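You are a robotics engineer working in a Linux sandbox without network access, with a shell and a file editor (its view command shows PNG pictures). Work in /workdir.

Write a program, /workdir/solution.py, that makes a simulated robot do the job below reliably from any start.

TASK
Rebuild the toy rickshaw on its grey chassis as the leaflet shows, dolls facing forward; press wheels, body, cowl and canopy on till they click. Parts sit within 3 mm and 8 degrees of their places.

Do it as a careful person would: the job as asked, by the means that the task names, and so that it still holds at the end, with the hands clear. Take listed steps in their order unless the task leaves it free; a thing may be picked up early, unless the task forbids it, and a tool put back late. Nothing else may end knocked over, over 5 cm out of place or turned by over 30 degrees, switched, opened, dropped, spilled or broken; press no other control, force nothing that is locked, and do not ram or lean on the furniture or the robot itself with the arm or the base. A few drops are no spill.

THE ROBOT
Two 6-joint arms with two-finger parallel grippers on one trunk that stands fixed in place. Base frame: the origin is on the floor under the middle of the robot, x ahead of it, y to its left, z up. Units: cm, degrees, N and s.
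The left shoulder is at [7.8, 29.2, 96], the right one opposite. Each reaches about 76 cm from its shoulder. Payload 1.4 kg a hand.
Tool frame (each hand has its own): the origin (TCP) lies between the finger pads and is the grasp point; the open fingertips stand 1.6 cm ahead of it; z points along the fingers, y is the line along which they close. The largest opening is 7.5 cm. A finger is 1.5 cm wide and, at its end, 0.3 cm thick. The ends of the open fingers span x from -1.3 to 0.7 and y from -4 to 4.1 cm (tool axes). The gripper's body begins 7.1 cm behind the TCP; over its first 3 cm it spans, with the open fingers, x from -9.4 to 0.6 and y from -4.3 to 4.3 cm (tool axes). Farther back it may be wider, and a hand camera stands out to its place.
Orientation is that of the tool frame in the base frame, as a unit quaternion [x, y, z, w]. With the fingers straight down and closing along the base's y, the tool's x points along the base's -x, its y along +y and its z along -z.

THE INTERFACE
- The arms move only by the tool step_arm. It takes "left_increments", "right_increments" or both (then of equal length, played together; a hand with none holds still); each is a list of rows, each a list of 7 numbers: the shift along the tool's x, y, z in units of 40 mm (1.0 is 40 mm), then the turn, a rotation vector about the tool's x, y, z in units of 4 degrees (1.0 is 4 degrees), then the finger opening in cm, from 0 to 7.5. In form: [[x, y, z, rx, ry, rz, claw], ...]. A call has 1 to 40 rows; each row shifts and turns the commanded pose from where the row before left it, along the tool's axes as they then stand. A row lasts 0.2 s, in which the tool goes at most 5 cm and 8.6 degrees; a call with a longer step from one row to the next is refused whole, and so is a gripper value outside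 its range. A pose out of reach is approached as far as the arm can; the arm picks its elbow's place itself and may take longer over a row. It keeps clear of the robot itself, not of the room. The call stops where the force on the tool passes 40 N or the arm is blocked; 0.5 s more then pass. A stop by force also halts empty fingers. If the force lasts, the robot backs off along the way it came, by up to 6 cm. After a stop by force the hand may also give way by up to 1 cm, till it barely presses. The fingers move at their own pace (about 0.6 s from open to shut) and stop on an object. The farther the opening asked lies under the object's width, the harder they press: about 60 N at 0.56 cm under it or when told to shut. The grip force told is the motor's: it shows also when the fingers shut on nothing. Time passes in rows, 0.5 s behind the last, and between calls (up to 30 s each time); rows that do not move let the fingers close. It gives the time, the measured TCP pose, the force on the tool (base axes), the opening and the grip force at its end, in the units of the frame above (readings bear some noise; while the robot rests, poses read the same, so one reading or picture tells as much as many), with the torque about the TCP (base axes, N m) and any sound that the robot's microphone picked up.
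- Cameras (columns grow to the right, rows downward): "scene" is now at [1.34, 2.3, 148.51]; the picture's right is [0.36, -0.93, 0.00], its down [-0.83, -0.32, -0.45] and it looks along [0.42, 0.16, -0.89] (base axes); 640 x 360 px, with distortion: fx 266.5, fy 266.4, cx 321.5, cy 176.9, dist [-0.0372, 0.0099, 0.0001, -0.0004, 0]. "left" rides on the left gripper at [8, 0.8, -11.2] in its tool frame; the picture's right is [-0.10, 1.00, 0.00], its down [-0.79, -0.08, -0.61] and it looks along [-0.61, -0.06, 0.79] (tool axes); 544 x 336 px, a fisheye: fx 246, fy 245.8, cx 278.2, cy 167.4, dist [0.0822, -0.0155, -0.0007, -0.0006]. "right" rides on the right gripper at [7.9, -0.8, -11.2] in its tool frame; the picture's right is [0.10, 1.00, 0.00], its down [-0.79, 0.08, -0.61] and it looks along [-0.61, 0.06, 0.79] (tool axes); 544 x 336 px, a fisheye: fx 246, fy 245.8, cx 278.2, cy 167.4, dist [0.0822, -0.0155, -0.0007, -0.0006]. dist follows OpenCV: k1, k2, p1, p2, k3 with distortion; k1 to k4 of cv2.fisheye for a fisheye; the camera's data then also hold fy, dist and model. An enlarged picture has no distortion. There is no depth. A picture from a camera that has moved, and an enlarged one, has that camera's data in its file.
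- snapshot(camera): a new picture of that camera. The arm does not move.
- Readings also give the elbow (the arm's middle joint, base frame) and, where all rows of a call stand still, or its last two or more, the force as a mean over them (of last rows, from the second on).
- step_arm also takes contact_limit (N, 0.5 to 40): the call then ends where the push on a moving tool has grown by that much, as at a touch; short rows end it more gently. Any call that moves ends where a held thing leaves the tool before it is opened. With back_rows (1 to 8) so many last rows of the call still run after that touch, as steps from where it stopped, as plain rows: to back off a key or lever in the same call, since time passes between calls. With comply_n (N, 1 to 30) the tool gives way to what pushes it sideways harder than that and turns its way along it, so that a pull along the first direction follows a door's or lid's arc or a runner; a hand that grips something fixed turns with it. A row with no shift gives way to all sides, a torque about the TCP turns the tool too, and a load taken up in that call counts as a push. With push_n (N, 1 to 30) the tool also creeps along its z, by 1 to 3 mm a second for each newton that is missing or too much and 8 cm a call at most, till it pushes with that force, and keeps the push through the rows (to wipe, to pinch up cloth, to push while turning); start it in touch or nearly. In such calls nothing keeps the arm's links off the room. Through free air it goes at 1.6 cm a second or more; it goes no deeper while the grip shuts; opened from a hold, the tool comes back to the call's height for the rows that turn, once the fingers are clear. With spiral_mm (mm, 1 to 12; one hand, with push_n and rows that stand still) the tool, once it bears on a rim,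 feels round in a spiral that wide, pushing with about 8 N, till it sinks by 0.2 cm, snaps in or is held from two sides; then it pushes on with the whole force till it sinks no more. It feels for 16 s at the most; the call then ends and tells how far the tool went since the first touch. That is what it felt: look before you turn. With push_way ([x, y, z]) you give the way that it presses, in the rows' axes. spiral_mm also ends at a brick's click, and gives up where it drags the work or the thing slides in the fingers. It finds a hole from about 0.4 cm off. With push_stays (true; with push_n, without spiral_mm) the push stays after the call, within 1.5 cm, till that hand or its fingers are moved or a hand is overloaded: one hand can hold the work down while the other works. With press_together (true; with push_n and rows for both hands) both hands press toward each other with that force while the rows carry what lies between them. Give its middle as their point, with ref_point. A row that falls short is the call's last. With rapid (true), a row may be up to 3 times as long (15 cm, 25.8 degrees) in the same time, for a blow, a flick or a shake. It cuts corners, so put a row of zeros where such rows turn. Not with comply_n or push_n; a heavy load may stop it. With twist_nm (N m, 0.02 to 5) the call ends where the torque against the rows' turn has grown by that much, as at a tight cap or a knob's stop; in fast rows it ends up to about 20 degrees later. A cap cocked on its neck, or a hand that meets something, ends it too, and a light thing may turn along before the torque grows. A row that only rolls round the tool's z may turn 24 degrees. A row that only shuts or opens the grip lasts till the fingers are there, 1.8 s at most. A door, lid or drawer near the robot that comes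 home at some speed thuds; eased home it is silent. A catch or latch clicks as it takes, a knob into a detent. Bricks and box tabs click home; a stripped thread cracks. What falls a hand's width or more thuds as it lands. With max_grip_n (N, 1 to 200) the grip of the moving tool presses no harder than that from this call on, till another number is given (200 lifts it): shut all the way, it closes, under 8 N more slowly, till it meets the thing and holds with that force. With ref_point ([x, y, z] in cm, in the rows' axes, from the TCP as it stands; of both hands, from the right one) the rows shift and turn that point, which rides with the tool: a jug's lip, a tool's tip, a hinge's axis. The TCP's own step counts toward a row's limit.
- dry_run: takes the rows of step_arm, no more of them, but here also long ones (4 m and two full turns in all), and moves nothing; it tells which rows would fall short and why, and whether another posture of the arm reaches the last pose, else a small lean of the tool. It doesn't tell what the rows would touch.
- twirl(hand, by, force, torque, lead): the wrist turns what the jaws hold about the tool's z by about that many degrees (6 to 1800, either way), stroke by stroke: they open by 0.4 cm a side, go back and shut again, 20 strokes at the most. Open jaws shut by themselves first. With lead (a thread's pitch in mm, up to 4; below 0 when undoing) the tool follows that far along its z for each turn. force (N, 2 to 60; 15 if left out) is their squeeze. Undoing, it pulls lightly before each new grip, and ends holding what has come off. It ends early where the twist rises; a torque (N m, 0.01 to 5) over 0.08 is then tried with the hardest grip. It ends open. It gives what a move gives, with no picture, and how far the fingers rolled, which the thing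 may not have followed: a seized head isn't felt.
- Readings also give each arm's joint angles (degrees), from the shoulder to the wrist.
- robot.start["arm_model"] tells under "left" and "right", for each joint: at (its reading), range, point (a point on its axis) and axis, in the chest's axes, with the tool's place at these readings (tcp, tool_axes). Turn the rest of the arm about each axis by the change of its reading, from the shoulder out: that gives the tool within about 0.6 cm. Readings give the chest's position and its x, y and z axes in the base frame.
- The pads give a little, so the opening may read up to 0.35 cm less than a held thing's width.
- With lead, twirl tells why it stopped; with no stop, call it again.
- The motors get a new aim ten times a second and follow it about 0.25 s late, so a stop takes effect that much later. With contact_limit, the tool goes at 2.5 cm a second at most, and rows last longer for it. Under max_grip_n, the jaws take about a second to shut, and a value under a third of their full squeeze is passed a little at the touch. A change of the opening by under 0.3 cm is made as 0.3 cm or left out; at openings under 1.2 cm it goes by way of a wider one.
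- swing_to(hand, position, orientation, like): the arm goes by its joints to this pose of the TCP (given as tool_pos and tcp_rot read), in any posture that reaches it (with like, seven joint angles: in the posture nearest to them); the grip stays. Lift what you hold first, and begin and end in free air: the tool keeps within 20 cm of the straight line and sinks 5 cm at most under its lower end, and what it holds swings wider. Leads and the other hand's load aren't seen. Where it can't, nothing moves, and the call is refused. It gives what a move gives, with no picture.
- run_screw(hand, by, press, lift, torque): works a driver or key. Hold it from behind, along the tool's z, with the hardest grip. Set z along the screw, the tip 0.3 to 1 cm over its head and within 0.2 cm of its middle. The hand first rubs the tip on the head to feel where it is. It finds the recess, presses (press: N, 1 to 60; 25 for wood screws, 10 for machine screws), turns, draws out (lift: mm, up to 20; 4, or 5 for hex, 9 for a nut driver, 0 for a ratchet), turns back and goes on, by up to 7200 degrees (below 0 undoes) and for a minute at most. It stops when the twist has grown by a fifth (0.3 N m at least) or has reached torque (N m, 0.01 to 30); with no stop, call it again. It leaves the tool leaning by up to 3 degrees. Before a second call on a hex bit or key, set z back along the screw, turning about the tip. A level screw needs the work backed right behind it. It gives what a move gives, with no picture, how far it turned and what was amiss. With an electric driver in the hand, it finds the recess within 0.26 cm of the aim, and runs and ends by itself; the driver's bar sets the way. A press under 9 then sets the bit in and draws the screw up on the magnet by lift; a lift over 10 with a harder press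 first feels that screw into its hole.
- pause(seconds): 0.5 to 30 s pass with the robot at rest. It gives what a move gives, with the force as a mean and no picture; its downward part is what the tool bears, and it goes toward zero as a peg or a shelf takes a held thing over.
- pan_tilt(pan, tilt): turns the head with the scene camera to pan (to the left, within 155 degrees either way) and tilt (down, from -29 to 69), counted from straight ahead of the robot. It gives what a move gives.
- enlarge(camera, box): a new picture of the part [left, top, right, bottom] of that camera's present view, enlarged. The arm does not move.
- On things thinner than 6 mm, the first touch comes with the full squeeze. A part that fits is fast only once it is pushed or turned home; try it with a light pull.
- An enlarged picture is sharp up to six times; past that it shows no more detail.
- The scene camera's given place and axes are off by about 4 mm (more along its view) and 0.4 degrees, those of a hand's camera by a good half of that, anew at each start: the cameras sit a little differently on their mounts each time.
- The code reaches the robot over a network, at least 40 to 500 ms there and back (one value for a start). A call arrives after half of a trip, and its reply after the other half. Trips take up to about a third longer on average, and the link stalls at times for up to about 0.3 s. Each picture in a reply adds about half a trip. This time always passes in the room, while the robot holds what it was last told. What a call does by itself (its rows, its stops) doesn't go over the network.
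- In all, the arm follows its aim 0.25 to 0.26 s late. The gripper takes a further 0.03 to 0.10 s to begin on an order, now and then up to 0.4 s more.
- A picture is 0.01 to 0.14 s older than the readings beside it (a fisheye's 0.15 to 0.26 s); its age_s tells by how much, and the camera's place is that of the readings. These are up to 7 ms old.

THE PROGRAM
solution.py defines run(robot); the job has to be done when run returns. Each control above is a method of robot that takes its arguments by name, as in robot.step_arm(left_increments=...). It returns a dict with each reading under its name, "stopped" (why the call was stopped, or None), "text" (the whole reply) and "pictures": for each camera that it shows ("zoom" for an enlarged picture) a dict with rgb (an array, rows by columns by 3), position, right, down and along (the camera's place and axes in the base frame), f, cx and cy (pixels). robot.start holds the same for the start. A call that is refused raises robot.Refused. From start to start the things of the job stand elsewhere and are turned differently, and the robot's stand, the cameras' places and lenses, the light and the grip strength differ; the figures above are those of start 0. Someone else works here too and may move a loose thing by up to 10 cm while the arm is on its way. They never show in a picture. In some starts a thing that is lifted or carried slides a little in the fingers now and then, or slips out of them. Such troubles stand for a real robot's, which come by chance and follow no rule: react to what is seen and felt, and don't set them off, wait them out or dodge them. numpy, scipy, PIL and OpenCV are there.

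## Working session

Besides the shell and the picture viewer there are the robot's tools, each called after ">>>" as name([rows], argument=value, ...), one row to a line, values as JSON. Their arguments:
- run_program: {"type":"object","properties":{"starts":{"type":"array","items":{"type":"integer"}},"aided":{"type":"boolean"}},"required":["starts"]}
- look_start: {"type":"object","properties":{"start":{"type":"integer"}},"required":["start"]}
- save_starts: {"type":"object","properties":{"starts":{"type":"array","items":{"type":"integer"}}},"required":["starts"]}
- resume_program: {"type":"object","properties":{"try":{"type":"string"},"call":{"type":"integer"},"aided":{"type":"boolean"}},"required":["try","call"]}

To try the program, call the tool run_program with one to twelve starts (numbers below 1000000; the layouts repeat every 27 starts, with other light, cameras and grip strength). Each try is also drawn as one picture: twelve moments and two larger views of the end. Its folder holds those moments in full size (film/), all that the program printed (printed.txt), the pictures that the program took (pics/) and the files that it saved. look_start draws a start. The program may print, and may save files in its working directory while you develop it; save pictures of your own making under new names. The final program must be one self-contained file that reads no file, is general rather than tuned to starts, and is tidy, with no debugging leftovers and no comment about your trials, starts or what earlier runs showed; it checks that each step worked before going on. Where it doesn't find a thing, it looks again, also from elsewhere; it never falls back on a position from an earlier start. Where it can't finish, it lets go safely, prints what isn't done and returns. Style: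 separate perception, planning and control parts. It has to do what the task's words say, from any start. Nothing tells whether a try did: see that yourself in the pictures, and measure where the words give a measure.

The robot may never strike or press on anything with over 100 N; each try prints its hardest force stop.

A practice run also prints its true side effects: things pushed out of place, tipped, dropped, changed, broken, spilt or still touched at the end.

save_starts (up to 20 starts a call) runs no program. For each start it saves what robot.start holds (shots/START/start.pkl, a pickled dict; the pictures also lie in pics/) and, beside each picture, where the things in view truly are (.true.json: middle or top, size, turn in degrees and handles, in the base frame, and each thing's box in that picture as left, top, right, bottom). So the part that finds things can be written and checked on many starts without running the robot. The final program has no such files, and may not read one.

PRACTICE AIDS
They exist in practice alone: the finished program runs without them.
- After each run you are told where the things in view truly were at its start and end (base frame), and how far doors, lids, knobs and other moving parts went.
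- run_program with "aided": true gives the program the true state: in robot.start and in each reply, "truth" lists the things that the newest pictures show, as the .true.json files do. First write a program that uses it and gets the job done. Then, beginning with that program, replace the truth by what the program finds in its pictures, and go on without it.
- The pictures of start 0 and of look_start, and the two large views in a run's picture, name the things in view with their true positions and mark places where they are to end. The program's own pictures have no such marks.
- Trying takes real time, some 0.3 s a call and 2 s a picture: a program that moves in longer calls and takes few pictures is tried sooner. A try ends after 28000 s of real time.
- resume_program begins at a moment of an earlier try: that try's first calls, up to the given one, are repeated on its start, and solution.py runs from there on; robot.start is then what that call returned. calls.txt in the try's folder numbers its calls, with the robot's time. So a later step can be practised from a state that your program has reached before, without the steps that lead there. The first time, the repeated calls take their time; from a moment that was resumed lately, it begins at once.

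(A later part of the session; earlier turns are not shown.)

```bash
cd /workdir && wc -l src/*.py && cat src/plan.py
```

```text
   171 src/belief.py
   112 src/eyes.py
   117 src/geo.py
   363 src/job.py
    82 src/kin.py
   152 src/parts.py
   546 src/plan.py
   248 src/rig.py
   326 src/scout.py
   192 src/shapes.py
   281 src/spot.py
   553 src/steps.py
   113 src/stray.py
   289 src/vision.py
  3545 total
import functools
from collections import namedtuple
import numpy as np
from scipy.spatial import cKDTree
from scipy.spatial.distance import cdist
from geo import *
from parts import *


def _hand_spheres():
    """Spheres (x, y, z, radius) in the tool frame that stand for the shut hand, and how each moves as it opens."""
    sections, rows = np.array(FINGER_SECTIONS)[::-1], []
    for z in (1.48, 1.25, 0.95, 0.6, 0.2, -0.25, -0.8, -1.4, -2.1, -2.9, -3.8, -4.8, -5.9):
        xf, a, b, xb, c, d = (np.interp(z, sections[:, 0], column) for column in sections.T[1:])
        for s in np.linspace(0, 1, 4 if z > 0.9 else 6):
            inner, outer = a + s * (c - a), b + s * (d - b)
            radius = (outer - inner) / 2
            x = xf - 0.7 * radius + s * (xb - xf + 1.4 * radius)
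            rows += [(x, side * (inner + radius), z, radius - 0.03 * min(z, 0), side / 2) for side in (-1, 1)]
    rows += [(x, y, -7.9, 1.9, 0) for x in np.linspace(-8.2, -0.5, 4) for y in np.linspace(-4.2, 4.2, 5)]
    rows += [(x, 0, -12.2, 1.5, 0) for x in (0, 2, 4, 6)]
    rows = np.array([*rows, (8.75, 0, -12.2, 3.0, 0), (-4.4, 0, -12.5, 4.0, 0), (-4.4, 0, -17, 5.0, 0)])
    return rows[:, :4], np.outer(rows[:, 4], (0, 1, 0, 0))


HAND, OPENING = _hand_spheres()
SIGHT_LINE = np.linspace((1.2, 0, -0.4, 0.25), (6.4, 0, -8.7, 0.25), 10)  # from the fingertips to the hand's camera
FINGERTIP = np.array([0.25, 0, 1.52])


def moved(t, spheres):
    points = apply(t, spheres[..., :3])
    return np.concatenate([points, np.broadcast_to(spheres[..., 3:], (*points.shape[:-1], 1))], -1)


def hand_spheres(tools, width):
    return moved(tools, HAND + np.multiply.outer(width, OPENING))


def arm_spheres(hand, tools, joints, width, load=None):
    """Spheres in the room for an arm with its hand and the spheres that ride in it."""
    axes = hand.chain.forward(joints)[1]
    links = np.stack([axes[..., a, :] + s * (axes[..., a + 1, :] - axes[..., a, :])
                      for a in (1, 2) for s in (0.25, 0.5, 0.75, 1)], -2)
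    links = np.concatenate([links, np.full_like(links[..., :1], 5.5)], -1)
    return np.concatenate([hand_spheres(tools, width), links, *([] if load is None else [moved(tools, load)])], -2)


def lowest(spheres):
    return (spheres[..., 2] - spheres[..., 3]).min(-1)


def gap_between(spheres, others):
    """The gap between each of some sets of spheres and one other set."""
    flat = spheres.reshape(-1, 4)
    gaps = np.full(len(flat), 9.0)
    low, high = others[:, :3].min(0) - 13, others[:, :3].max(0) + 13
    near = np.all((flat[:, :3] > low) & (flat[:, :3] < high), 1)
    gaps[near] = (cdist(flat[near, :3], others[:, :3]) - others[:, 3]).min(1) - flat[near, 3]
    return gaps.reshape(spheres.shape[:-1]).min(-1)


def in_batches(function, tools, widths):
    widths = np.broadcast_to(widths, len(tools))
    return np.concatenate([[], *(function(tools[i:i + 100], widths[i:i + 100]) for i in range(0, len(tools), 100))])


def penalty(room, ample, least):
    """The cost of having so much room: none if it is ample, endless under the least."""
    return np.where(room < least, np.inf, 4 * np.clip((ample - room) / (ample - least), 0, 1) ** 2)


def reach_cost(hand, tools, *others):
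    """How awkward it is for a hand to reach tool poses, and with each the poses that go with it."""
    return penalty(np.min([hand.solve(t)[1] for t in (tools, *others)], 0), 20, 3)


class Room:
    """What a hand has to keep clear of, as things stand now; with `alone`, the other arm is thought away."""

    def __init__(self, hand, ignore=(), alone=False):
        rig, mate = hand.rig, hand.rig.other(hand)
        self.hand, self.level = hand, rig.level
        self.placed = [(thing.shape, thing.pose) for thing in rig.things if thing.found and thing not in ignore
                       and thing.holder is not hand and not (alone and thing.holder)]
        self.placed += [(BASE_PLATE, np.eye(4)), (MAST, np.eye(4)), *rig.fences]
        self.mate = None if alone else arm_spheres(mate, mate.tool.pose, mate.joints, mate.width)
        self.load = hand.load_spheres()

    def gaps(self, tools, width, load=None, table=True):
        """The least clearance of the arm at each pose, up to 2 cm."""
        return self.clearances(tools, width, load, table).min(0)

    def clearances(self, tools, width, load=None, table=True):
        """How far the arm is at each pose from the things, and from the other arm."""
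        spheres = arm_spheres(self.hand, tools, self.hand.solve(tools)[0], width, load)
        flat = spheres[..., :3].reshape(-1, 3)
        low, high = flat.min(0), flat.max(0)
        gaps = [shape.gap(t, spheres) for shape, t in self.placed
                if norm(apply(t, shape.middle) - np.clip(apply(t, shape.middle), low, high)) < shape.reach + 7]
        gaps.append(np.minimum(lowest(spheres) - self.level + (0 if table else 0.7), 2))
        return np.array([np.min(gaps, 0), gaps[-1] + 9 if self.mate is None else gap_between(spheres, self.mate)])

    def crowding(self, costs, tools, widths):
        """Adds to the finite costs of grasping at tool poses what the nearness of things costs."""
        costs, open_ = costs.copy(), np.flatnonzero(np.isfinite(costs))
        gaps = functools.partial(self.gaps, table=False)
        tight = in_batches(gaps, tools[open_], widths[open_] + TIGHT)
        spare, roomy = tight.copy(), (tight > 0.02) & (tight < 1)
        spare[roomy] = np.minimum(tight[roomy], in_batches(gaps, tools[open_[roomy]], widths[open_[roomy]] + SPARE))
        nearness = np.minimum(penalty(spare, 0.7, 0.02), 3 + penalty(tight, 0.7, -0.03))
        costs[open_] += nearness + 3 * self.is_blind(tools[open_])
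        return costs

    def is_blind(self, tools):
        """At which poses something stands between the camera and the fingertips."""
        return np.any([shape.gap(t, moved(tools, SIGHT_LINE), 0.1) < 0 for shape, t in self.placed], 0)

    def opening(self, tool, width):
        """How wide the fingers may open about something of this width."""
        return min(7.5, width + np.clip(SPARE + 2 * self.gaps(tool, width + SPARE, table=False) - 0.4, TIGHT, SPARE))

    def route(self, goal, width, berth=None, margin=1.5):
        """Poses that lead to `goal` by a margin clear of everything, and by a berth of the other arm; or None."""
        hand, berth = self.hand, berth or self.hand.rig.berth
        start, (end, leeway) = hand.joints, hand.solve(goal)
        if leeway < 0:
            return None
        ends = hand.chain.pose(np.array([start, end]))
        tight, low = self.clearances(ends, width, self.load), self.heights(ends, width)
        for vias in self._detours(start, end):
            corners = [start, *vias, end]
            legs = [np.linspace(a, b, 2 + int(np.abs(b - a) @ [1, 1, 0.8, 0.5, 0.4, 0.3] / 3))[1:]
                    for a, b in zip(corners, corners[1:])]
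            poses = hand.chain.pose(np.vstack(legs))
            away = cdist(poses[:, :3, 3], ends[:, :3, 3]) + angle_between(poses[:, None], ends) / 20
            needs = np.minimum([[margin], [berth]], np.min(tight[:, None] - 0.1 + 0.2 * away, 2))
            cruising = np.minimum(5, np.min(low - 2 + 0.5 * cdist(poses[:, :2, 3], ends[:, :2, 3]), 1))
            clear = (np.all(self.clearances(poses[::step], width, self.load) >= needs[:, ::step]) for step in (6, 1))
            if np.all(self.heights(poses, width) > cruising) and all(clear):
                return [*poses[:-1], goal]
        return None

    def way_out(self, width):
        """Poses that lead by small steps to where there is more room; none if there is enough here."""
        steps, way = np.stack(np.meshgrid(*[(0, -0.7, 0.7)] * 3), -1).reshape(-1, 3), [self.hand.tool.pose]
        for _ in range(10):
            tools = pose(steps) @ way[-1]
            room = [1, 0.5] @ np.minimum(self.clearances(tools, width, self.load), [[1.6], [4]])
            best = np.argmax(room - 0.02 * norm(steps) - 9 * (self.hand.solve(tools)[1] < 1))
            if best == 0:
                break
            way.append(tools[best])
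        return way[1:]

    def heights(self, tools, width):
        """How far the hand and its load are over the table."""
        spheres = [hand_spheres(tools, width), *([] if self.load is None else [moved(tools, self.load)])]
        return lowest(np.concatenate(spheres, -2)) - self.level

    def raised(self, joints, height):
        """Joint angles with the tool higher up, and nearer to the shoulder where it has to be."""
        t = self.hand.chain.pose(joints)
        inward = unit((self.hand.chain.base - t[:3, 3]) * [1, 1, 0])
        found, leeway = self.hand.solve(pose(np.outer([0, 2, 5, 9, 14], inward) + height * UP) @ t)
        return found[np.argmax(leeway > 1)] if leeway.max() > 1 else joints

    def drawn_back(self, joints, distance):
        found, leeway = self.hand.solve(self.hand.chain.pose(joints) @ shift(z=-distance))
        return found if leeway > 1 else joints

    def _detours(self, start, end):
        yield []
        for way in (3, 7, 14):
            for aside in (self.raised, self.drawn_back):
                first, last = aside(start, way), aside(end, way)
                yield from ([first], [last], [first, last])
        random = np.random.default_rng(0)
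        for _ in range(80):
            first, last = (random.choice([self.raised, self.drawn_back])(q, random.uniform(2, 14))
                           for q in (start, end))
            middle = first + (last - first) * random.uniform(0, 1, 6) + random.normal(0, 1, 6) * [15, 0, 0, 0, 10, 20]
            middle = self.raised(middle + [0, -random.uniform(0, 30), 0, 0, 0, 0], random.uniform(0, 8))
            if self.hand.chain.leeway(middle) > 2:
                yield [first, middle, last]


Grasps = namedtuple("Grasps", "pose width cost")  # tool poses in a thing's frame, with what belongs to each
SPARE, TIGHT = 1.0, 0.45  # by how much the fingers open wider than what they take, with room and without
PAD_GIVE = 0.09  # by how much the opening reads less than what is gripped
PAD_POINTS = [  # x and z of the points of the pads that may hold a thing, and what that costs
    (0.25, 1.34, 5.0), (0.27, 1.22, 2.0), (-0.1, 1.22, 2.5), (0, 1.05, 1.0), (-0.12, 0.62, 0.3), (-0.25, 0.17, 0.0)]


@functools.lru_cache(maxsize=32)
def grasps_of(shape):
    """Every way to close the fingers on a shape's pinches without touching it elsewhere."""
    poses, widths, costs = [], [], []
    for middle, axis, width, cost in shape.pinches:
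        for sign in (1, -1):
            closing = sign * direction(axis)
            first = pose(middle, frame_along(-UP if abs(closing[2]) < 0.5 else (1, 0, 0), closing))
            for x, z, shallowness in PAD_POINTS:
                poses += list(first @ turn("y", np.arange(0, 360, 9)) @ shift(-x, 0, -z))
                widths += [width] * 40
                costs += [cost + shallowness] * 40
    poses, widths, costs = np.array(poses), np.array(widths), np.array(costs)
    free = in_batches(lambda tools, width: shape.gap(np.eye(4), hand_spheres(tools, width + 0.4)), poses, widths) > 0.05
    return Grasps(poses[free], widths[free], costs[free])


def present_grasp(thing):
    """The grasp in which a thing is held. It can be kept, but not be taken anew."""
    return Grasps(inv(thing.local)[None], np.array([thing.holder.width + PAD_GIVE]), np.array([np.inf]))


def lean(tools):
    """By how many degrees tools point away from straight down."""
    return angle_to(tools[..., :3, 2], -UP)


def visit_costs(hand, shape, grasps, places):
    """For each place and grasp, how awkward it is to have the hand there. At all places the shape lies alike."""
    support = apply(places[0], shape.corners)[:, 2].min()
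    least = np.where(np.isfinite(grasps.cost), 0.04, -0.15)
    clear = np.flatnonzero(lowest(hand_spheres(places[0] @ grasps.pose, grasps.width + SPARE)) > support + least)
    costs = np.full((len(places), len(grasps.pose)), np.inf)
    for row, place in zip(costs, places):
        tools = place @ grasps.pose[clear]
        row[clear] = reach_cost(hand, tools, tools @ shift(z=-3), shift(z=2.5) @ tools) + (lean(tools) / 40) ** 2
    return costs


Step = namedtuple("Step", "kind hand grasp width place")


class Ways:
    """Finds the cheapest chain of takes, puts and handovers that ends in a grasp fit for a purpose.
    `purpose(hand, grasps)` gives each grasp's cost for it. A state is a hand together with a grasp."""

    PUT, PASS = 6.0, 16.0

    def __init__(self, rig, thing, purpose, hands):
        self.rig, self.thing, self.hands = rig, thing, hands
        self.spin, self.holder = thing.free_spin(), thing.holder
        self.grasps = grasps_of(thing.shape)._replace(pose=self.spin @ grasps_of(thing.shape).pose)
        if self.holder:
            self.grasps = Grasps(*map(np.concatenate, zip(self.grasps, present_grasp(thing))))
        self.count = len(self.grasps.pose)
        self.grip_costs = np.concatenate([self.grasps.cost + thing.misses(hand, self.grasps.pose) for hand in hands])
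        self.end_costs = np.concatenate([purpose(hand, self.grasps) for hand in hands])
        self.rooms = [Room(hand, thing.members, alone=True) for hand in hands]
        self.places, self.place_costs = np.zeros((0, 4, 4)), np.zeros(0)
        self.visits = np.zeros((0, len(self.grip_costs)))
        self.handy, self.passes, self.checked = [], None, set()
        if self.holder:
            self.start = np.full(len(self.grip_costs), np.inf)
            self.start[(hands.index(self.holder) + 1) * self.count - 1] = 0
        else:
            self.start = self._crowded(thing.pose, self._visits(thing.pose[None])[0]) + self.grip_costs

    def next_step(self):
        """What to do now; None if there is no way. A thing that lies on the vehicle is taken in any way it can be."""
        stages = (None, self.PUT + 3), (self._add_places, self.PASS + 12), (self._add_passes, np.inf)
        for widen, good_enough in stages:
            if widen:
                widen()
            cost, states, vias = self._cheapest()
            while cost < good_enough and not self._confirm(states, vias):
                cost, states, vias = self._cheapest()
            if cost < good_enough:
                if not self.holder or not vias:
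                    return self._step("keep" if self.holder else "take", states[0])
                if vias[0] >= 0:
                    return self._step("put", states[0], self.places[vias[0]])
                return self._step("pass", states[1], self._meeting(*states[:2]))
        astray = not self.holder and self.thing.parent is not self.rig.table
        return self._step("take", self.start.argmin()) if astray and np.isfinite(self.start.min()) else None
< truncated lines 294-311 >
..._costs = np.r_[self.place_costs, costs + self.PUT + penalty(steadiness, 18, 8) / 2]

    def _add_passes(self):
        if len(self.hands) == 2:
            firm, present = np.flatnonzero(self.grasps.cost < 3.5), np.flatnonzero(np.isinf(self.grasps.cost))
            self.handy = np.union1d(np.random.default_rng(0).permutation(firm)[:500], present)
            along = self.grasps.pose[self.handy, :3, 2]
            self.passes = np.where(along @ along.T < 0.3, self.PASS, np.inf)

    def _cheapest(self):
        """The cost, the states, and between them the places (-1 for a handover) of the best way, as far as known."""
        costs, trail, best, everyone = self.start, [], (np.inf, [], []), np.arange(len(self.start))
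        for _ in range(4):
            states, vias = [int(np.argmin(costs + self.end_costs))], []
            if (costs + self.end_costs)[states[0]] < best[0]:
                cost = (costs + self.end_costs)[states[0]]
                for before, via in trail[::-1]:
                    states, vias = [int(before[states[0]]), *states], [int(via[states[0]]), *vias]
                best = cost, states, vias
            if not len(self.places) or costs.min() + self.PUT >= best[0]:
                break
            putting = self.visits + costs
            taking = self.visits + (putting.min(1) + self.place_costs)[:, None]
            via = taking.argmin(0)
            before, reached = putting.argmin(1)[via], taking[via, everyone]
            for giver in range(2 if len(self.handy) else 0):
                givers, takers = self.handy + giver * self.count, self.handy + (1 - giver) * self.count
                passing = self.passes + costs[givers, None]
                better = passing.min(0) < reached[takers]
                takers = takers[better]
                reached[takers], via[takers] = passing.min(0)[better], -1
                before[takers] = givers[passing.argmin(0)[better]]
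            costs = reached + self.grip_costs
            trail.append((before, via))
        return best

    def _confirm(self, states, vias):
        """Looks closer at the first leg that was only thought to be free; tells whether all of them were known."""
        for giver, taker, via in zip(states, states[1:], vias):
            if via >= 0:
                if via not in self.checked:
                    self.checked.add(via)
                    self.visits[via] = self._crowded(self.places[via], self.visits[via])
                    return False
                continue
            pair = np.searchsorted(self.handy, [giver % self.count, taker % self.count])
            for grasp in pair:
                if (grasp,) not in self.checked:
                    self.checked.add((grasp,))
                    open_ = np.flatnonzero(np.isfinite(self.passes[grasp]))
                    poses, widths, _ = (column[self.handy] for column in self.grasps)
                    mates = hand_spheres(poses[open_], widths[open_] + 0.5)
                    gaps = gripper(round(widths[grasp] + 0.4, 1)).gap(poses[grasp], mates)
                    self.passes[grasp, open_] = self.passes[open_, grasp] = self.PASS + 2 * penalty(gaps, 0.9, 0.15)
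                    return False
            if self._meeting(giver, taker) is None:
                self.passes[tuple(pair)] = np.inf
                return False
        return True

    def _meeting(self, *states):
        middle = pose(self.thing.shape.middle)
        sides = [(step.hand, inv(middle) @ step.grasp, step.width + SPARE)
                 for step in (self._step(None, s) for s in states)]
        found = meeting(self.rig, *sides, 180, self.thing.shape.reach)
        return None if found is None else found[1] @ inv(middle)


def meeting(rig, first, second, slant, reach, push=0):
    """A place over the table where two hands can work on one thing, and its cost. Each side is a hand, its tool's
    pose in the frame that is sought, and its opening. That frame's z slants by so many degrees at most.
    Along it the first hand is to push against the second with so many newtons."""
    random, count = np.random.default_rng(0), 12000
    turns = turn("z", random.uniform(0, 360, count))
    turns = turns @ turn("x", np.degrees(np.arccos(random.uniform(np.cos(np.radians(slant)), 1, count))))
    turns = turns @ turn("z", random.uniform(0, 360, count))
    offsets = random.uniform((-4, -10, 3), (12, 10, 24), (count, 3))
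    frames = pose(rig.site[:3, 3] + offsets) @ turns
    costs = offsets[:, 2] / 4 + norm(offsets[:, :2]) / 8 + 2 * (angle_to(frames[:, :3, 2], UP) / slant) ** 2
    for (hand, tool, _), force in ((first, push), (second, -push)):
        frames, costs = frames[np.isfinite(costs)], costs[np.isfinite(costs)]
        joints, leeway = hand.solve(frames @ tool)
        strained = hand.chain.leeway(hand.chain.strained(joints, force * frames[:, :3, 2]))
        leeway = np.minimum(leeway, hand.solve(frames @ tool @ shift(z=-4))[1])
        costs = costs + 2 * penalty(leeway, 25, 7) + 0.6 * np.maximum(6 - strained, 0)
    order = np.argsort(costs)[:min(120, np.isfinite(costs).sum())]
    ball = np.array([[0, 0, 0, reach]])
    for batch in (order[start:start + 15] for start in range(0, len(order), 15)):
        gaps = [Room(hand, alone=True).gaps(frames[batch] @ tool, width, moved(inv(tool), ball))
                for hand, tool, width in (first, second)]
        for index in batch[np.min(gaps, 0) > 1.8]:
            arms = [arm_spheres(hand, frames[index] @ tool, hand.solve(frames[index] @ tool)[0], width)
                    for hand, tool, width in (first, second)]
            if min(gap_between(a[a[:, 3] > 1.4], b) for a, b in (arms, arms[::-1])) > 0.8:
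                return costs[index], frames[index]
    return None


SIGHTS = np.array([turn("z", azimuth) @ turn("y", 90 + dip) for dip in (12, 24, 36, 50, 65, 85)
                   for azimuth in range(0, 360, 15 if dip < 60 else 40)])


def viewpoints(hand, point, wish, distances, room, berth):
    """Free poses of the tool from which its camera sees a point past the fingers, the best first.
    `wish(directions)` tells what each direction of sight costs; the later distances cost more."""
    sights, axes = SIGHTS[:, :3, 2], (SIGHTS @ (turn("z", np.arange(0, 360, 24)) @ turn("y", 21))[:, None])[..., :3, :3]
    tools = pose(point - np.multiply.outer(distances, sights)[:, None] - axes @ hand.camera.local[:3, 3], axes)
    joints, leeway = hand.solve(tools)
    costs = wish(sights) + penalty(leeway, 15, 3) + np.abs(joints - hand.joints) @ [1, 1, 0.7, 0.5, 0.5, 0.3] / 80
    costs += penalty(tools[..., 0, 3] - hand.chain.base[0], 20, 10)
    costs, tools = (costs + 1.2 * np.arange(len(distances))[:, None, None]).ravel(), tools.reshape(-1, 4, 4)
    order = np.argsort(costs)[:min(4000, np.isfinite(costs).sum())]
    for batch in (order[start:start + 40] for start in range(0, len(order), 40)):
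        yield from tools[batch[np.all(room.clearances(tools[batch], hand.width, room.load).T > (1.7, berth), 1)]]


def poke(hand, thing, point, way):
    """The cost and the best pose for the shut fingers to stand before a point of a thing and push it by a way."""
    along, room, random = unit(way), Room(hand, [thing], alone=True), np.random.default_rng(0)
    axes = (turn("z", random.uniform(0, 360, 9000)) @ turn("y", random.uniform(100, 175, 9000))
            @ turn("z", random.uniform(0, 360, 9000)))
    axes = axes[np.abs(axes[:, :3, 2] @ along - 0.2) < 0.6]
    tips = point + 0.3 * unit(np.cross(along, np.cross(axes[:, :3, 2], along))) - 0.5 * along
    tools = pose(tips) @ axes @ shift(*-FINGERTIP)
    costs = reach_cost(hand, tools, tools @ shift(z=-4)) + 2 * (axes[:, :3, 2] @ along) ** 2
    tools, costs = tools[np.isfinite(costs)], costs[np.isfinite(costs)]
    for _ in range(4):
        gaps = in_batches(lambda some, width: thing.shape.gap(thing.pose, hand_spheres(some, width)), tools, 0.0)
        tools = pose(np.outer(np.minimum(gaps - 0.2, 0), along)) @ tools
    costs[gaps < 0.15] = np.inf
    for stage in (tools, pose(way + 0.2 * along) @ tools, tools @ shift(z=-2), tools @ shift(z=-4)):
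        open_ = np.flatnonzero(np.isfinite(costs))
        gaps = in_batches(room.gaps, stage[open_], 0.0)
        costs[open_] += penalty(gaps, 0.8, 0.12) + 0.75 * room.is_blind(tools[open_])
    return min(zip(costs, tools), key=lambda option: option[0], default=(np.inf, None))


def hidden(points, sights, placed):
    """For each direction of sight, the share of some points that shapes at their poses would hide."""
    lines = points[:, None] - np.multiply.outer(np.arange(1.0, 14, 0.7), sights).transpose(1, 0, 2)[:, None]
    lines = np.concatenate([lines, np.full_like(lines[..., :1], 0.2)], -1)
    return np.mean(np.min([np.ones(lines.shape[:2]), *(shape.gap(t, lines, 0.1) for shape, t in placed)], 0) < 0, 1)


def likeliest_aim(misses):
    """By how much a seat most likely lies beside where it is seen, given the places at which a part has missed it."""
    spots = np.stack(np.meshgrid(*[np.linspace(-0.4, 0.4, 33)] * 2), -1).reshape(-1, 2)
    hits = np.exp(-(cdist(spots, np.vstack([spots, *misses])) / 0.13) ** 2)
    odds = np.exp(-0.5 * (norm(spots) / 0.15) ** 2) * np.prod(1 - 0.85 * hits[:, len(spots):], 1)
    return spots[np.argmax(odds @ hits[:, :len(spots)])]


GROUND = np.stack(np.meshgrid(np.arange(14.0, 100), np.arange(-65.0, 95), indexing="ij"), -1)


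def on_ground(chart, points):
    """Looks points up in a chart that has a value for each point of the ground."""
    cells = np.clip(np.rint(points[..., :2] - GROUND[0, 0]).astype(int), 0, np.array(chart.shape) - 1)
    return chart[cells[..., 0], cells[..., 1]]


def free_room(rig, ignore):
    """Charts of how far the table's edge or the nearest thing is, and of where a tray is."""
    points = np.dstack([GROUND, np.full(rig.ground.shape, rig.level)])
    room, on_tray = rig.ground, np.zeros(rig.ground.shape, bool)
    for thing in rig.things:
        if thing.found and not thing.holder and thing not in ignore:
            if thing.shape.reach < 15:
                gaps = cKDTree(apply(thing.pose, thing.shape.skin[:, :3])[:, :2]).query(GROUND)[0] - 0.5
            else:
                middle, high = thing.shape.middle, thing.shape.high
                beyond = (np.abs(apply(inv(thing.pose), points) - middle) - (high - middle))[..., :2]
                gaps = norm(np.maximum(beyond, 0))
                if thing.shape is TRAY:
                    on_tray |= gaps == 0
                    gaps = np.maximum(gaps, -beyond.max(-1) - 0.8)
            room = np.minimum(room, gaps)
    return room, on_tray


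def distances_out(rig, points):
    """How far points lie from each arm's base, along the table."""
    return np.array([norm((points - hand.chain.base)[..., :2]) for hand in rig.hands])


def free_frames(rig, thing, size, trays):
    """Level frames on the table or a tray, by spot and heading, and the room about a footprint of this half size."""
    room, on_tray = free_room(rig, thing.members)
    spots = GROUND[(room > size.min() + 1) & (trays | ~on_tray)]
    spots = np.column_stack([spots, rig.level + TRAY_FLOOR * on_ground(on_tray, spots)])
    spots = spots[distances_out(rig, spots).min(0) < 56]
    frames = pose(spots)[:, None] @ turn("z", np.arange(0, 360, 20))
    footprint = np.stack(np.meshgrid(*(np.linspace(-s, s, int(s / 1.3) + 2) for s in size), 0), -1).reshape(-1, 3)
    return frames, on_ground(room, apply(frames, footprint)).min(-1)


def free_places(rig, thing, rest):
    """Where a thing can be laid in a rest, and the costs: for each heading, a place for both hands and one for each."""
    frames, room = free_frames(rig, thing, np.abs(apply(rest, thing.shape.corners)[:, :2]).max(0), True)
    stretch = np.maximum(np.abs(distances_out(rig, frames[..., :3, 3]) - 40) - 4, 0) / 3
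    costs = penalty(room, 5, 1.2) + norm((frames - rig.site)[..., :3, 3]) / 30
    best = np.zeros(costs.shape, bool)
    for each in (*stretch, stretch.max(0)) if len(frames) else ():
        best[(costs + each).argmin(0), np.arange(costs.shape[1])] = True
    best &= np.isfinite(costs)
    return frames[best] @ rest, costs[best]


def dropping_spot(hand, thing):
    """The handiest pose of the tool that has the fingertips on the table, with room for a thing all round; or None."""
    frames, room = free_frames(hand.rig, thing, np.full(2, thing.shape.reach), False)
    tools = (frames @ turn("y", 180) @ shift(*-FINGERTIP)).reshape(-1, 4, 4)
    costs = (penalty(room.ravel(), 8, -2) + reach_cost(hand, tools, shift(z=2 * thing.shape.reach) @ tools)
             + apart(tools, hand.tool.pose) / 20)
    return tools[costs.argmin()] if np.isfinite(costs).any() else None


def sites(rig, chassis):
    """Level poses on the bare table for the middle of the vehicle, some for each heading, and their costs.
    It is best for each arm to have one of its sides."""
    frames, room = free_frames(rig, chassis, np.array([8.2, 3.7]), False)
    distances = distances_out(rig, frames[..., :3, 3])
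    costs = 2 * penalty(room, 7, 1.5) + (np.maximum(distances - 46, 0) + np.maximum(34 - distances, 0)).sum(0) / 2
    best = np.isfinite(costs) & (np.argsort(np.argsort(costs, 0), 0) < 8)
    return frames[best], costs[best] + 12 * frames[best][:, 1, 0] ** 2


def lying_odds(rig, lost, ground, placed):
    """How likely it is for each point of the ground that one of some lost things lies there."""
    odds = (0.05 if 0 < len(lost) < 3 else 0.6) * (rig.ground > -2) * (distances_out(rig, ground).min(0) < 58)
    for thing in lost:
        if thing.parent is not None:
            odds += 2 * np.exp(-0.5 * (norm(ground - thing.middle * [1, 1, 0] - rig.level * UP) / 9) ** 2)
    balls = np.dstack([ground, np.zeros(odds.shape)])[:, :, None]
    for shape, t in placed:
        odds += (shape is TRAY) * np.all(np.abs(apply(inv(t), ground)[..., :2]) < TRAY.high[:2] + 5, -1)
    for shape, t in placed:
        odds *= shape.gap(t, balls) > 0
    return odds


def bounds(rig, points, brinks):
    """From points that are known to be over the table, and its front edge if that was seen: a chart of how far inside
    its edge each point of the ground is at least, and fences before what may stand beside and behind."""
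    frame = max(brinks, key=lambda brink: -apply(inv(brink), points.mean(0))[0], default=np.eye(4))
    low, high = (function(apply(inv(frame), points)[:, :2], 0) for function in (np.min, np.max))
    low[0] = min(low[0], 2.5) if brinks else low[0]
    ground = (GROUND - frame[:2, 3]) @ frame[:2, :2]
    left, right, back = max(points[:, 1].max() + 9, 58), min(points[:, 1].min() - 9, -58), points[:, 0].max() + 12
    fences = [shift(y=left) @ turn("z", 90), shift(y=right) @ turn("z", -90), shift(back, 0, -68)]
    return np.minimum(ground - low, high - ground).min(-1) + 1.5, [(WALL, rig.table.pose @ fence) for fence in fences]
```

```bash
cd /workdir && sed -n 1,290p src/steps.py
```

```text
from collections import namedtuple
import numpy as np
from geo import *
from rig import *
from plan import *
from eyes import *

UNREAD_GIVE = 0.05  # cm by which two hands that push on each other yield for each newton, unknown to their motors
UNREAD_STRAIN = 0.08  # the share of a wrist's strain that bends it unknown to its motors
MOST_STRAIN = 10.8  # cm that a command may lie beyond the tool
YIELDING = 0.05  # cm by which a pressing hand gives way in one step for each newton from the side
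NEAR_VIEWS, FAR_VIEWS = (18, 23, 29, 36, 44), (44, 38, 50, 30)  # cm from a camera to what it sees, the best first
NOSE_DOWN = turn("y", 2.1)  # how a part is held to be let go over its seat, so that its front hardly falls


class Seat(namedtuple("Seat", "carrier local depths clicks lead fall bear via flank top",
                      defaults=[False, 0, -1, 0, (), None, None])):
    """A part's place on another thing. It goes in along its own -z and may touch at the given depths before home.
    Down to the last of them it is led so far ahead along the carrier's x, to pass clear of what stands behind it.
    Where a push would shake other parts, it is let go when it has no more than so far to fall;
    a part that would bounce is let go while the hand bears down on it by so far.
    Where the fit is too tight to be hit, it is edged in to the last depth by way of some poses,
    or it is let go there, nudged at its flank till it sinks in, and pressed on its top."""

    @property
    def pose(self):
        return self.carrier.pose @ self.local

    def above(self, height, aside=(0, 0), led=True):
        return self.carrier.pose @ shift(self.lead * led) @ self.local @ shift(*aside, height)

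    def in_sight(self, thing):
        """The point and the radius of a picture that shows a part on its way in."""
        return apply(self.pose, thing.shape.middle * [1, 1, 0.5] + 0.5 * UP), max(thing.shape.reach + 1.5, 5)

    def offset(self, thing):
        """By how many cm and degrees a thing is off this place."""
        nearest = thing.shape.nearest_alike(self.pose, thing.pose)
        return norm(apply(nearest, thing.shape.middle) - thing.middle), angle_between(nearest, thing.pose)

    def spin(self, thing):
        """By how many degrees a thing is turned about this place's axis."""
        return wrap(heading((inv(self.pose) @ thing.pose)[:3, 0]), 360 / thing.shape.alike)

    def bears(self, thing):
        """Whether a thing stands in this place, however it is turned about its axis."""
        upright = angle_to(self.pose[:3, 2], thing.pose[:3, 2]) < 5.5
        return thing.found and thing.parent is self.carrier and self.offset(thing)[0] < 0.24 and upright

    def holds(self, thing, degrees):
        return self.bears(thing) and self.offset(thing)[1] < degrees


class Worker:
    """What the hands can do with a thing."""

    def __init__(self, rig, eyes):
        self.rig, self.eyes = rig, eyes

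    def go(self, hand, goal, still=0, together=False):
        """Moves a hand through the room. Unless they work together, the other one makes way if it has to."""
        width, room, mate = max(hand.width, hand.claw), Room(hand), self.rig.other(hand)
        arrived = arm_spheres(hand, goal, hand.solve(goal)[0], width, room.load)
        to_load = 9 if mate.load is None else mate.load.shape.gap(mate.load.pose, arrived, 9)
        hindered = min(gap_between(arrived, room.mate), to_load) < self.rig.berth - 0.5
        for berth in (self.rig.berth, 9):
            route = Room(hand).route(goal, width, berth) if together or not hindered else None
            if route is None and not together:
                self.make_way(mate, arrived)
                route = Room(hand).route(goal, width, berth)
            route = route or Room(hand).route(goal, width, 3)
            if route is None:
                self.get_free(hand)
                route = Room(hand).route(goal, width, 1.5, 0.6)
            if route is None:
                raise Trouble(f"the {hand.side} hand has no free way")
            if not hand.move(*route, cm=3 if hand.load else 4, still=still):
                return
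        self.rig.disturbed = True
        raise Trouble(f"the {hand.side} hand was stopped on its way")

    def get_free(self, hand):
        """Eases a hand out of a tight place."""
        way = Room(hand).way_out(hand.width)
        if way:
            hand.move(*way, cm=1)

    def make_way(self, hand, spheres):
        self.get_free(hand)
        outward = np.sign(hand.chain.base[1]) * hand.chain.signs[0]
        room = Room(hand)
        goals = [hand.chain.pose(room.raised(hand.joints + [outward * swing, 0, 0, 0, 0, 0], height))
                 for swing in (15, 30, 45) for height in (1, 6, 14)]
        for goal in [*(goals if hand.load else []), self.parking(hand), *goals]:
            own = arm_spheres(hand, goal, hand.solve(goal)[0], hand.width, room.load)
            if gap_between(own, spheres) > self.rig.berth and room.gaps(goal, hand.width, room.load) > 1.5:
                route = room.route(goal, hand.width) or room.route(goal, hand.width, 3)
                if route:
                    hand.move(*route)
                    return

    def parking(self, hand):
        x, y, _ = hand.chain.base
        return shift(x + 20, y + 5 * np.sign(y), self.rig.level + 24) @ turn("y", 180)

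    def view(self, hand, point, wish, distances=NEAR_VIEWS, keep_off=None):
        """Brings a hand's camera to where it sees a point, clear also of some spheres; tells whether it could."""
        room, later = Room(hand), Room(hand)
        if keep_off is not None:
            later.mate = np.vstack([later.mate, keep_off])
        for berth in (self.rig.berth, 3.5):
            for goal, _ in zip(viewpoints(hand, point, wish, distances, later, berth), range(4)):
                route = room.route(goal, max(hand.width, hand.claw), berth)
                if route and not hand.move(*route, still=3):
                    return True
        return False

    def watch(self, hand, tools, point, points, screens):
        """Has the other hand look at a point from across the sight of one that is to work there at some poses,
        and so that screens hide few of some points."""
        own = unit((point - apply(tools[0], hand.camera.local[:3, 3])) * [1, 1, 0])
        working = np.vstack(arm_spheres(hand, tools, hand.solve(tools)[0], hand.width + SPARE, hand.load_spheres()))

        def wish(sights):
            return 5 * ((sights @ own) ** 2 + sights[:, 2] ** 2) + 6 * hidden(points, sights, screens)

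        self.view(self.rig.other(hand), point, wish, keep_off=working)

    def rise(self, hand, height=11):
        """Lifts a hand that is down among the things."""
        room = Room(hand)
        lack = height - room.heights(hand.tool.pose, hand.width)
        if lack > 1:
            route = room.route(hand.chain.pose(room.raised(hand.joints, lack)), hand.width, 1.5)
            hand.move(*(route or [hand.tool.pose]))

    def back_off(self, hand, distance=3.5):
        hand.move(hand.tool.pose @ shift(z=-distance), cm=1.5, still=3)

    def hover(self, thing, step):
        """The grasp, drawn back till the fingers are well clear of the thing."""
        backs = step.grasp @ pose(np.outer(-np.arange(3, 8.0), UP))
        clear = thing.shape.gap(np.eye(4), hand_spheres(backs, step.hand.claw)) > 1.2
        return backs[np.argmax(clear) if clear.any() else -1]

    def neighbours(self, thing, within):
        return [other for other in self.rig.things if other.found and other is not thing and not other.holder
                and other.shape.reach < 10 and norm(other.middle - thing.middle) < within]

    def take(self, thing, step):
        hand = step.hand
        thing.failures.append((hand, step.grasp))
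        hand.claw = min(7.5, step.width + 2.4)
        self.go(hand, thing.pose @ self.hover(thing, step), still=3)
        radius = max(thing.shape.reach + 1.5, 5)
        seen = self.eyes.measure(hand, [thing, *self.neighbours(thing, radius + 1)], radius=radius)[0]
        if seen is False:
            thing.failures.pop()
            thing.found = False
            raise Trouble(f"the {thing.name} is not where it was")
        goal = thing.pose @ step.grasp
        blocked = Room(hand, thing.members).gaps(goal, step.width + TIGHT, table=False) < -0.1
        if blocked or not seen or hand.solve(goal)[1] < 1:
            return
        self.close_in(thing, step)
        thing.attach(hand.tool)
        thing.loosen(spread((0.08, 0.12, 0.05), 2, step.grasp))
        self.know_pinch(thing, step)
        thing.failures.pop()
        hand.move(shift(z=2.5) @ hand.tool.pose, cm=1.2, still=3)
        self.check_hold(thing)

    def close_in(self, thing, step):
        """From hovering to a grip that has the width of the pinch."""
        hand = step.hand
        hand.claw = opening = Room(hand, thing.members, alone=True).opening(thing.pose @ step.grasp, step.width)
        hand.move(thing.pose @ step.grasp @ shift(z=-2), cm=2, still=3, contact_limit=10)
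        self.eyes.measure(hand, [thing])
        goal = thing.pose @ step.grasp
        hand.creep(goal, 0.1, 5)
        if hand.miss(goal) < 0.35:
            hand.grip(0)
            hand.gripped = hand.width
            if abs(hand.width + PAD_GIVE - step.width) < 0.22:
                return
            hand.grip(opening)
        self.back_off(hand, 4.5)
        thing.loosen(spread(0.4, 6, pose(thing.shape.middle)))
        thing.found = bool(thing.holder) or len(thing.failures) % 2 == 1
        raise Trouble(f"the {thing.name} was not gripped as planned")

    def know_pinch(self, thing, step):
        """The pads have centred the thing between them and turned it square."""
        now = inv(thing.local)
        miss = pose_twist(inv(step.grasp) @ now)
        square = step.grasp @ twist_pose(miss * [1, 0, 1, 0, 1, 0])
        if thing.shape.round:
            axial = pose(square[:3, 3], frame_along(UP, square[:3, 1]))
            self.rig.belief.tell(step.hand.tool, thing, inv(square) @ axial, (1, 0.04, 1), (1, 20, 20), axial)
        else:
            self.rig.belief.tell(step.hand.tool, thing, np.eye(4), (1, 0.04, 1), (1, 20, 1.5), square)

    def check_hold(self, thing):
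        """Measures a thing in the hand; if it can't be made out there, it is put down to be sought anew."""
        picture = thing.holder.picture(thing.middle, thing.shape.reach + 1.5)
        seen = self.eyes.take_in(picture, thing.holder, thing)
        if seen is None:
            thing.loosen(thing.play(0.3, 6))
        elif not seen and not self.eyes.find_swung(picture, thing):
            self.let_down(thing)
            raise Trouble(f"the {thing.name} was not held as it should be")

    def let_down(self, thing):
        """Lowers a thing over a free spot till it touches, however it is held, and lets go of it."""
        hand, heights = thing.holder, np.arange(2 * thing.shape.reach + 1, 0.2, -0.4)
        spot = dropping_spot(hand, thing)
        if spot is None:
            raise Trouble(f"there is no room for the {thing.name}")
        self.go(hand, shift(z=heights[0]) @ spot, still=3)
        for height in heights[1:]:
            if not hand.creep(shift(z=height) @ spot, 0.25, 2):
                break
        thing.attach(self.rig.table)
        thing.found = False
        hand.grip(hand.width + 1.5)
        self.back_off(hand, 6)

    def put(self, thing, step):
        hand = step.hand
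        self.go(hand, shift(z=2.5) @ step.place @ inv(thing.local), still=3)
        self.may_have_slid(thing)
        self.check_hold(thing)
        goal = step.place @ inv(thing.local)
        if not hand.creep(shift(z=0.4) @ goal, 0.2, 2) and hand.miss(goal) > 0.65:
            hand.move(shift(z=4) @ hand.tool.pose, cm=1.5)
            self.rig.disturbed = True
            raise Trouble(f"something lies where the {thing.name} was to be put")
        free = hand.force
        for _ in range(6):
            aim = hand.aim
            self.rig.drive({hand: hand.steps_to_aim(shift(z=-0.15) @ aim)})
            if (hand.force - free)[2] > 2:
                break
        self.release(thing, self.rig.table, aim)
        thing.loosen(spread((0.1, 0.1, 0.05), 2, thing.upright_frame()))
        if self.eyes.measure(hand, [thing])[0] is False:
            thing.found = False
            raise Trouble(f"the {thing.name} is not where it was put")

    def may_have_slid(self, thing):
        thing.loosen(thing.play(0.06, 1.5))

    def release(self, thing, onto, aim):
        hand = thing.holder
        self.rig.drive({hand: hand.steps_to_aim(aim)})
        thing.attach(onto)
        hand.grip(Room(hand, thing.members, alone=True).opening(hand.tool.pose, hand.width + PAD_GIVE))
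        self.back_off(hand)

    def hand_over(self, thing, step):
        giver, taker = thing.holder, step.hand
        self.go(giver, step.place @ inv(thing.local), still=1)
        self.may_have_slid(thing)
        self.check_hold(thing)
        taker.claw = min(7.5, step.width + 2.0)
        thing.failures.append((taker, step.grasp))
        self.go(taker, thing.pose @ self.hover(thing, step), still=3, together=True)
        for hand in (taker, giver):
            self.eyes.measure(hand, [thing, self.rig.other(hand).tool], radius=thing.shape.reach + 3)
        self.close_in(thing, step)
        thing.failures.pop()
        thing.attach(taker.tool)
        giver.grip(giver.width + 0.8)
        self.back_off(giver, 4.5)
        thing.loosen(spread(0.1, 2.5, step.grasp))
        self.check_hold(thing)

    def bring(self, thing, purpose):
        """Gets a thing into a hand, held as a purpose needs it. Grasps that lead round in circles count as failed."""
        for count in range(12):
            if not thing.found:
                raise Trouble(f"the {thing.name} is not found")
            hands = [hand for hand in self.rig.hands if hand.load in (None, thing)]
            step = Ways(self.rig, thing, purpose, hands).next_step()
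            if step is None:
                break
            if step.kind == "keep":
                return step.hand
            {"take": self.take, "put": self.put, "pass": self.hand_over}[step.kind](thing, step)
            if step.kind == "put":
```

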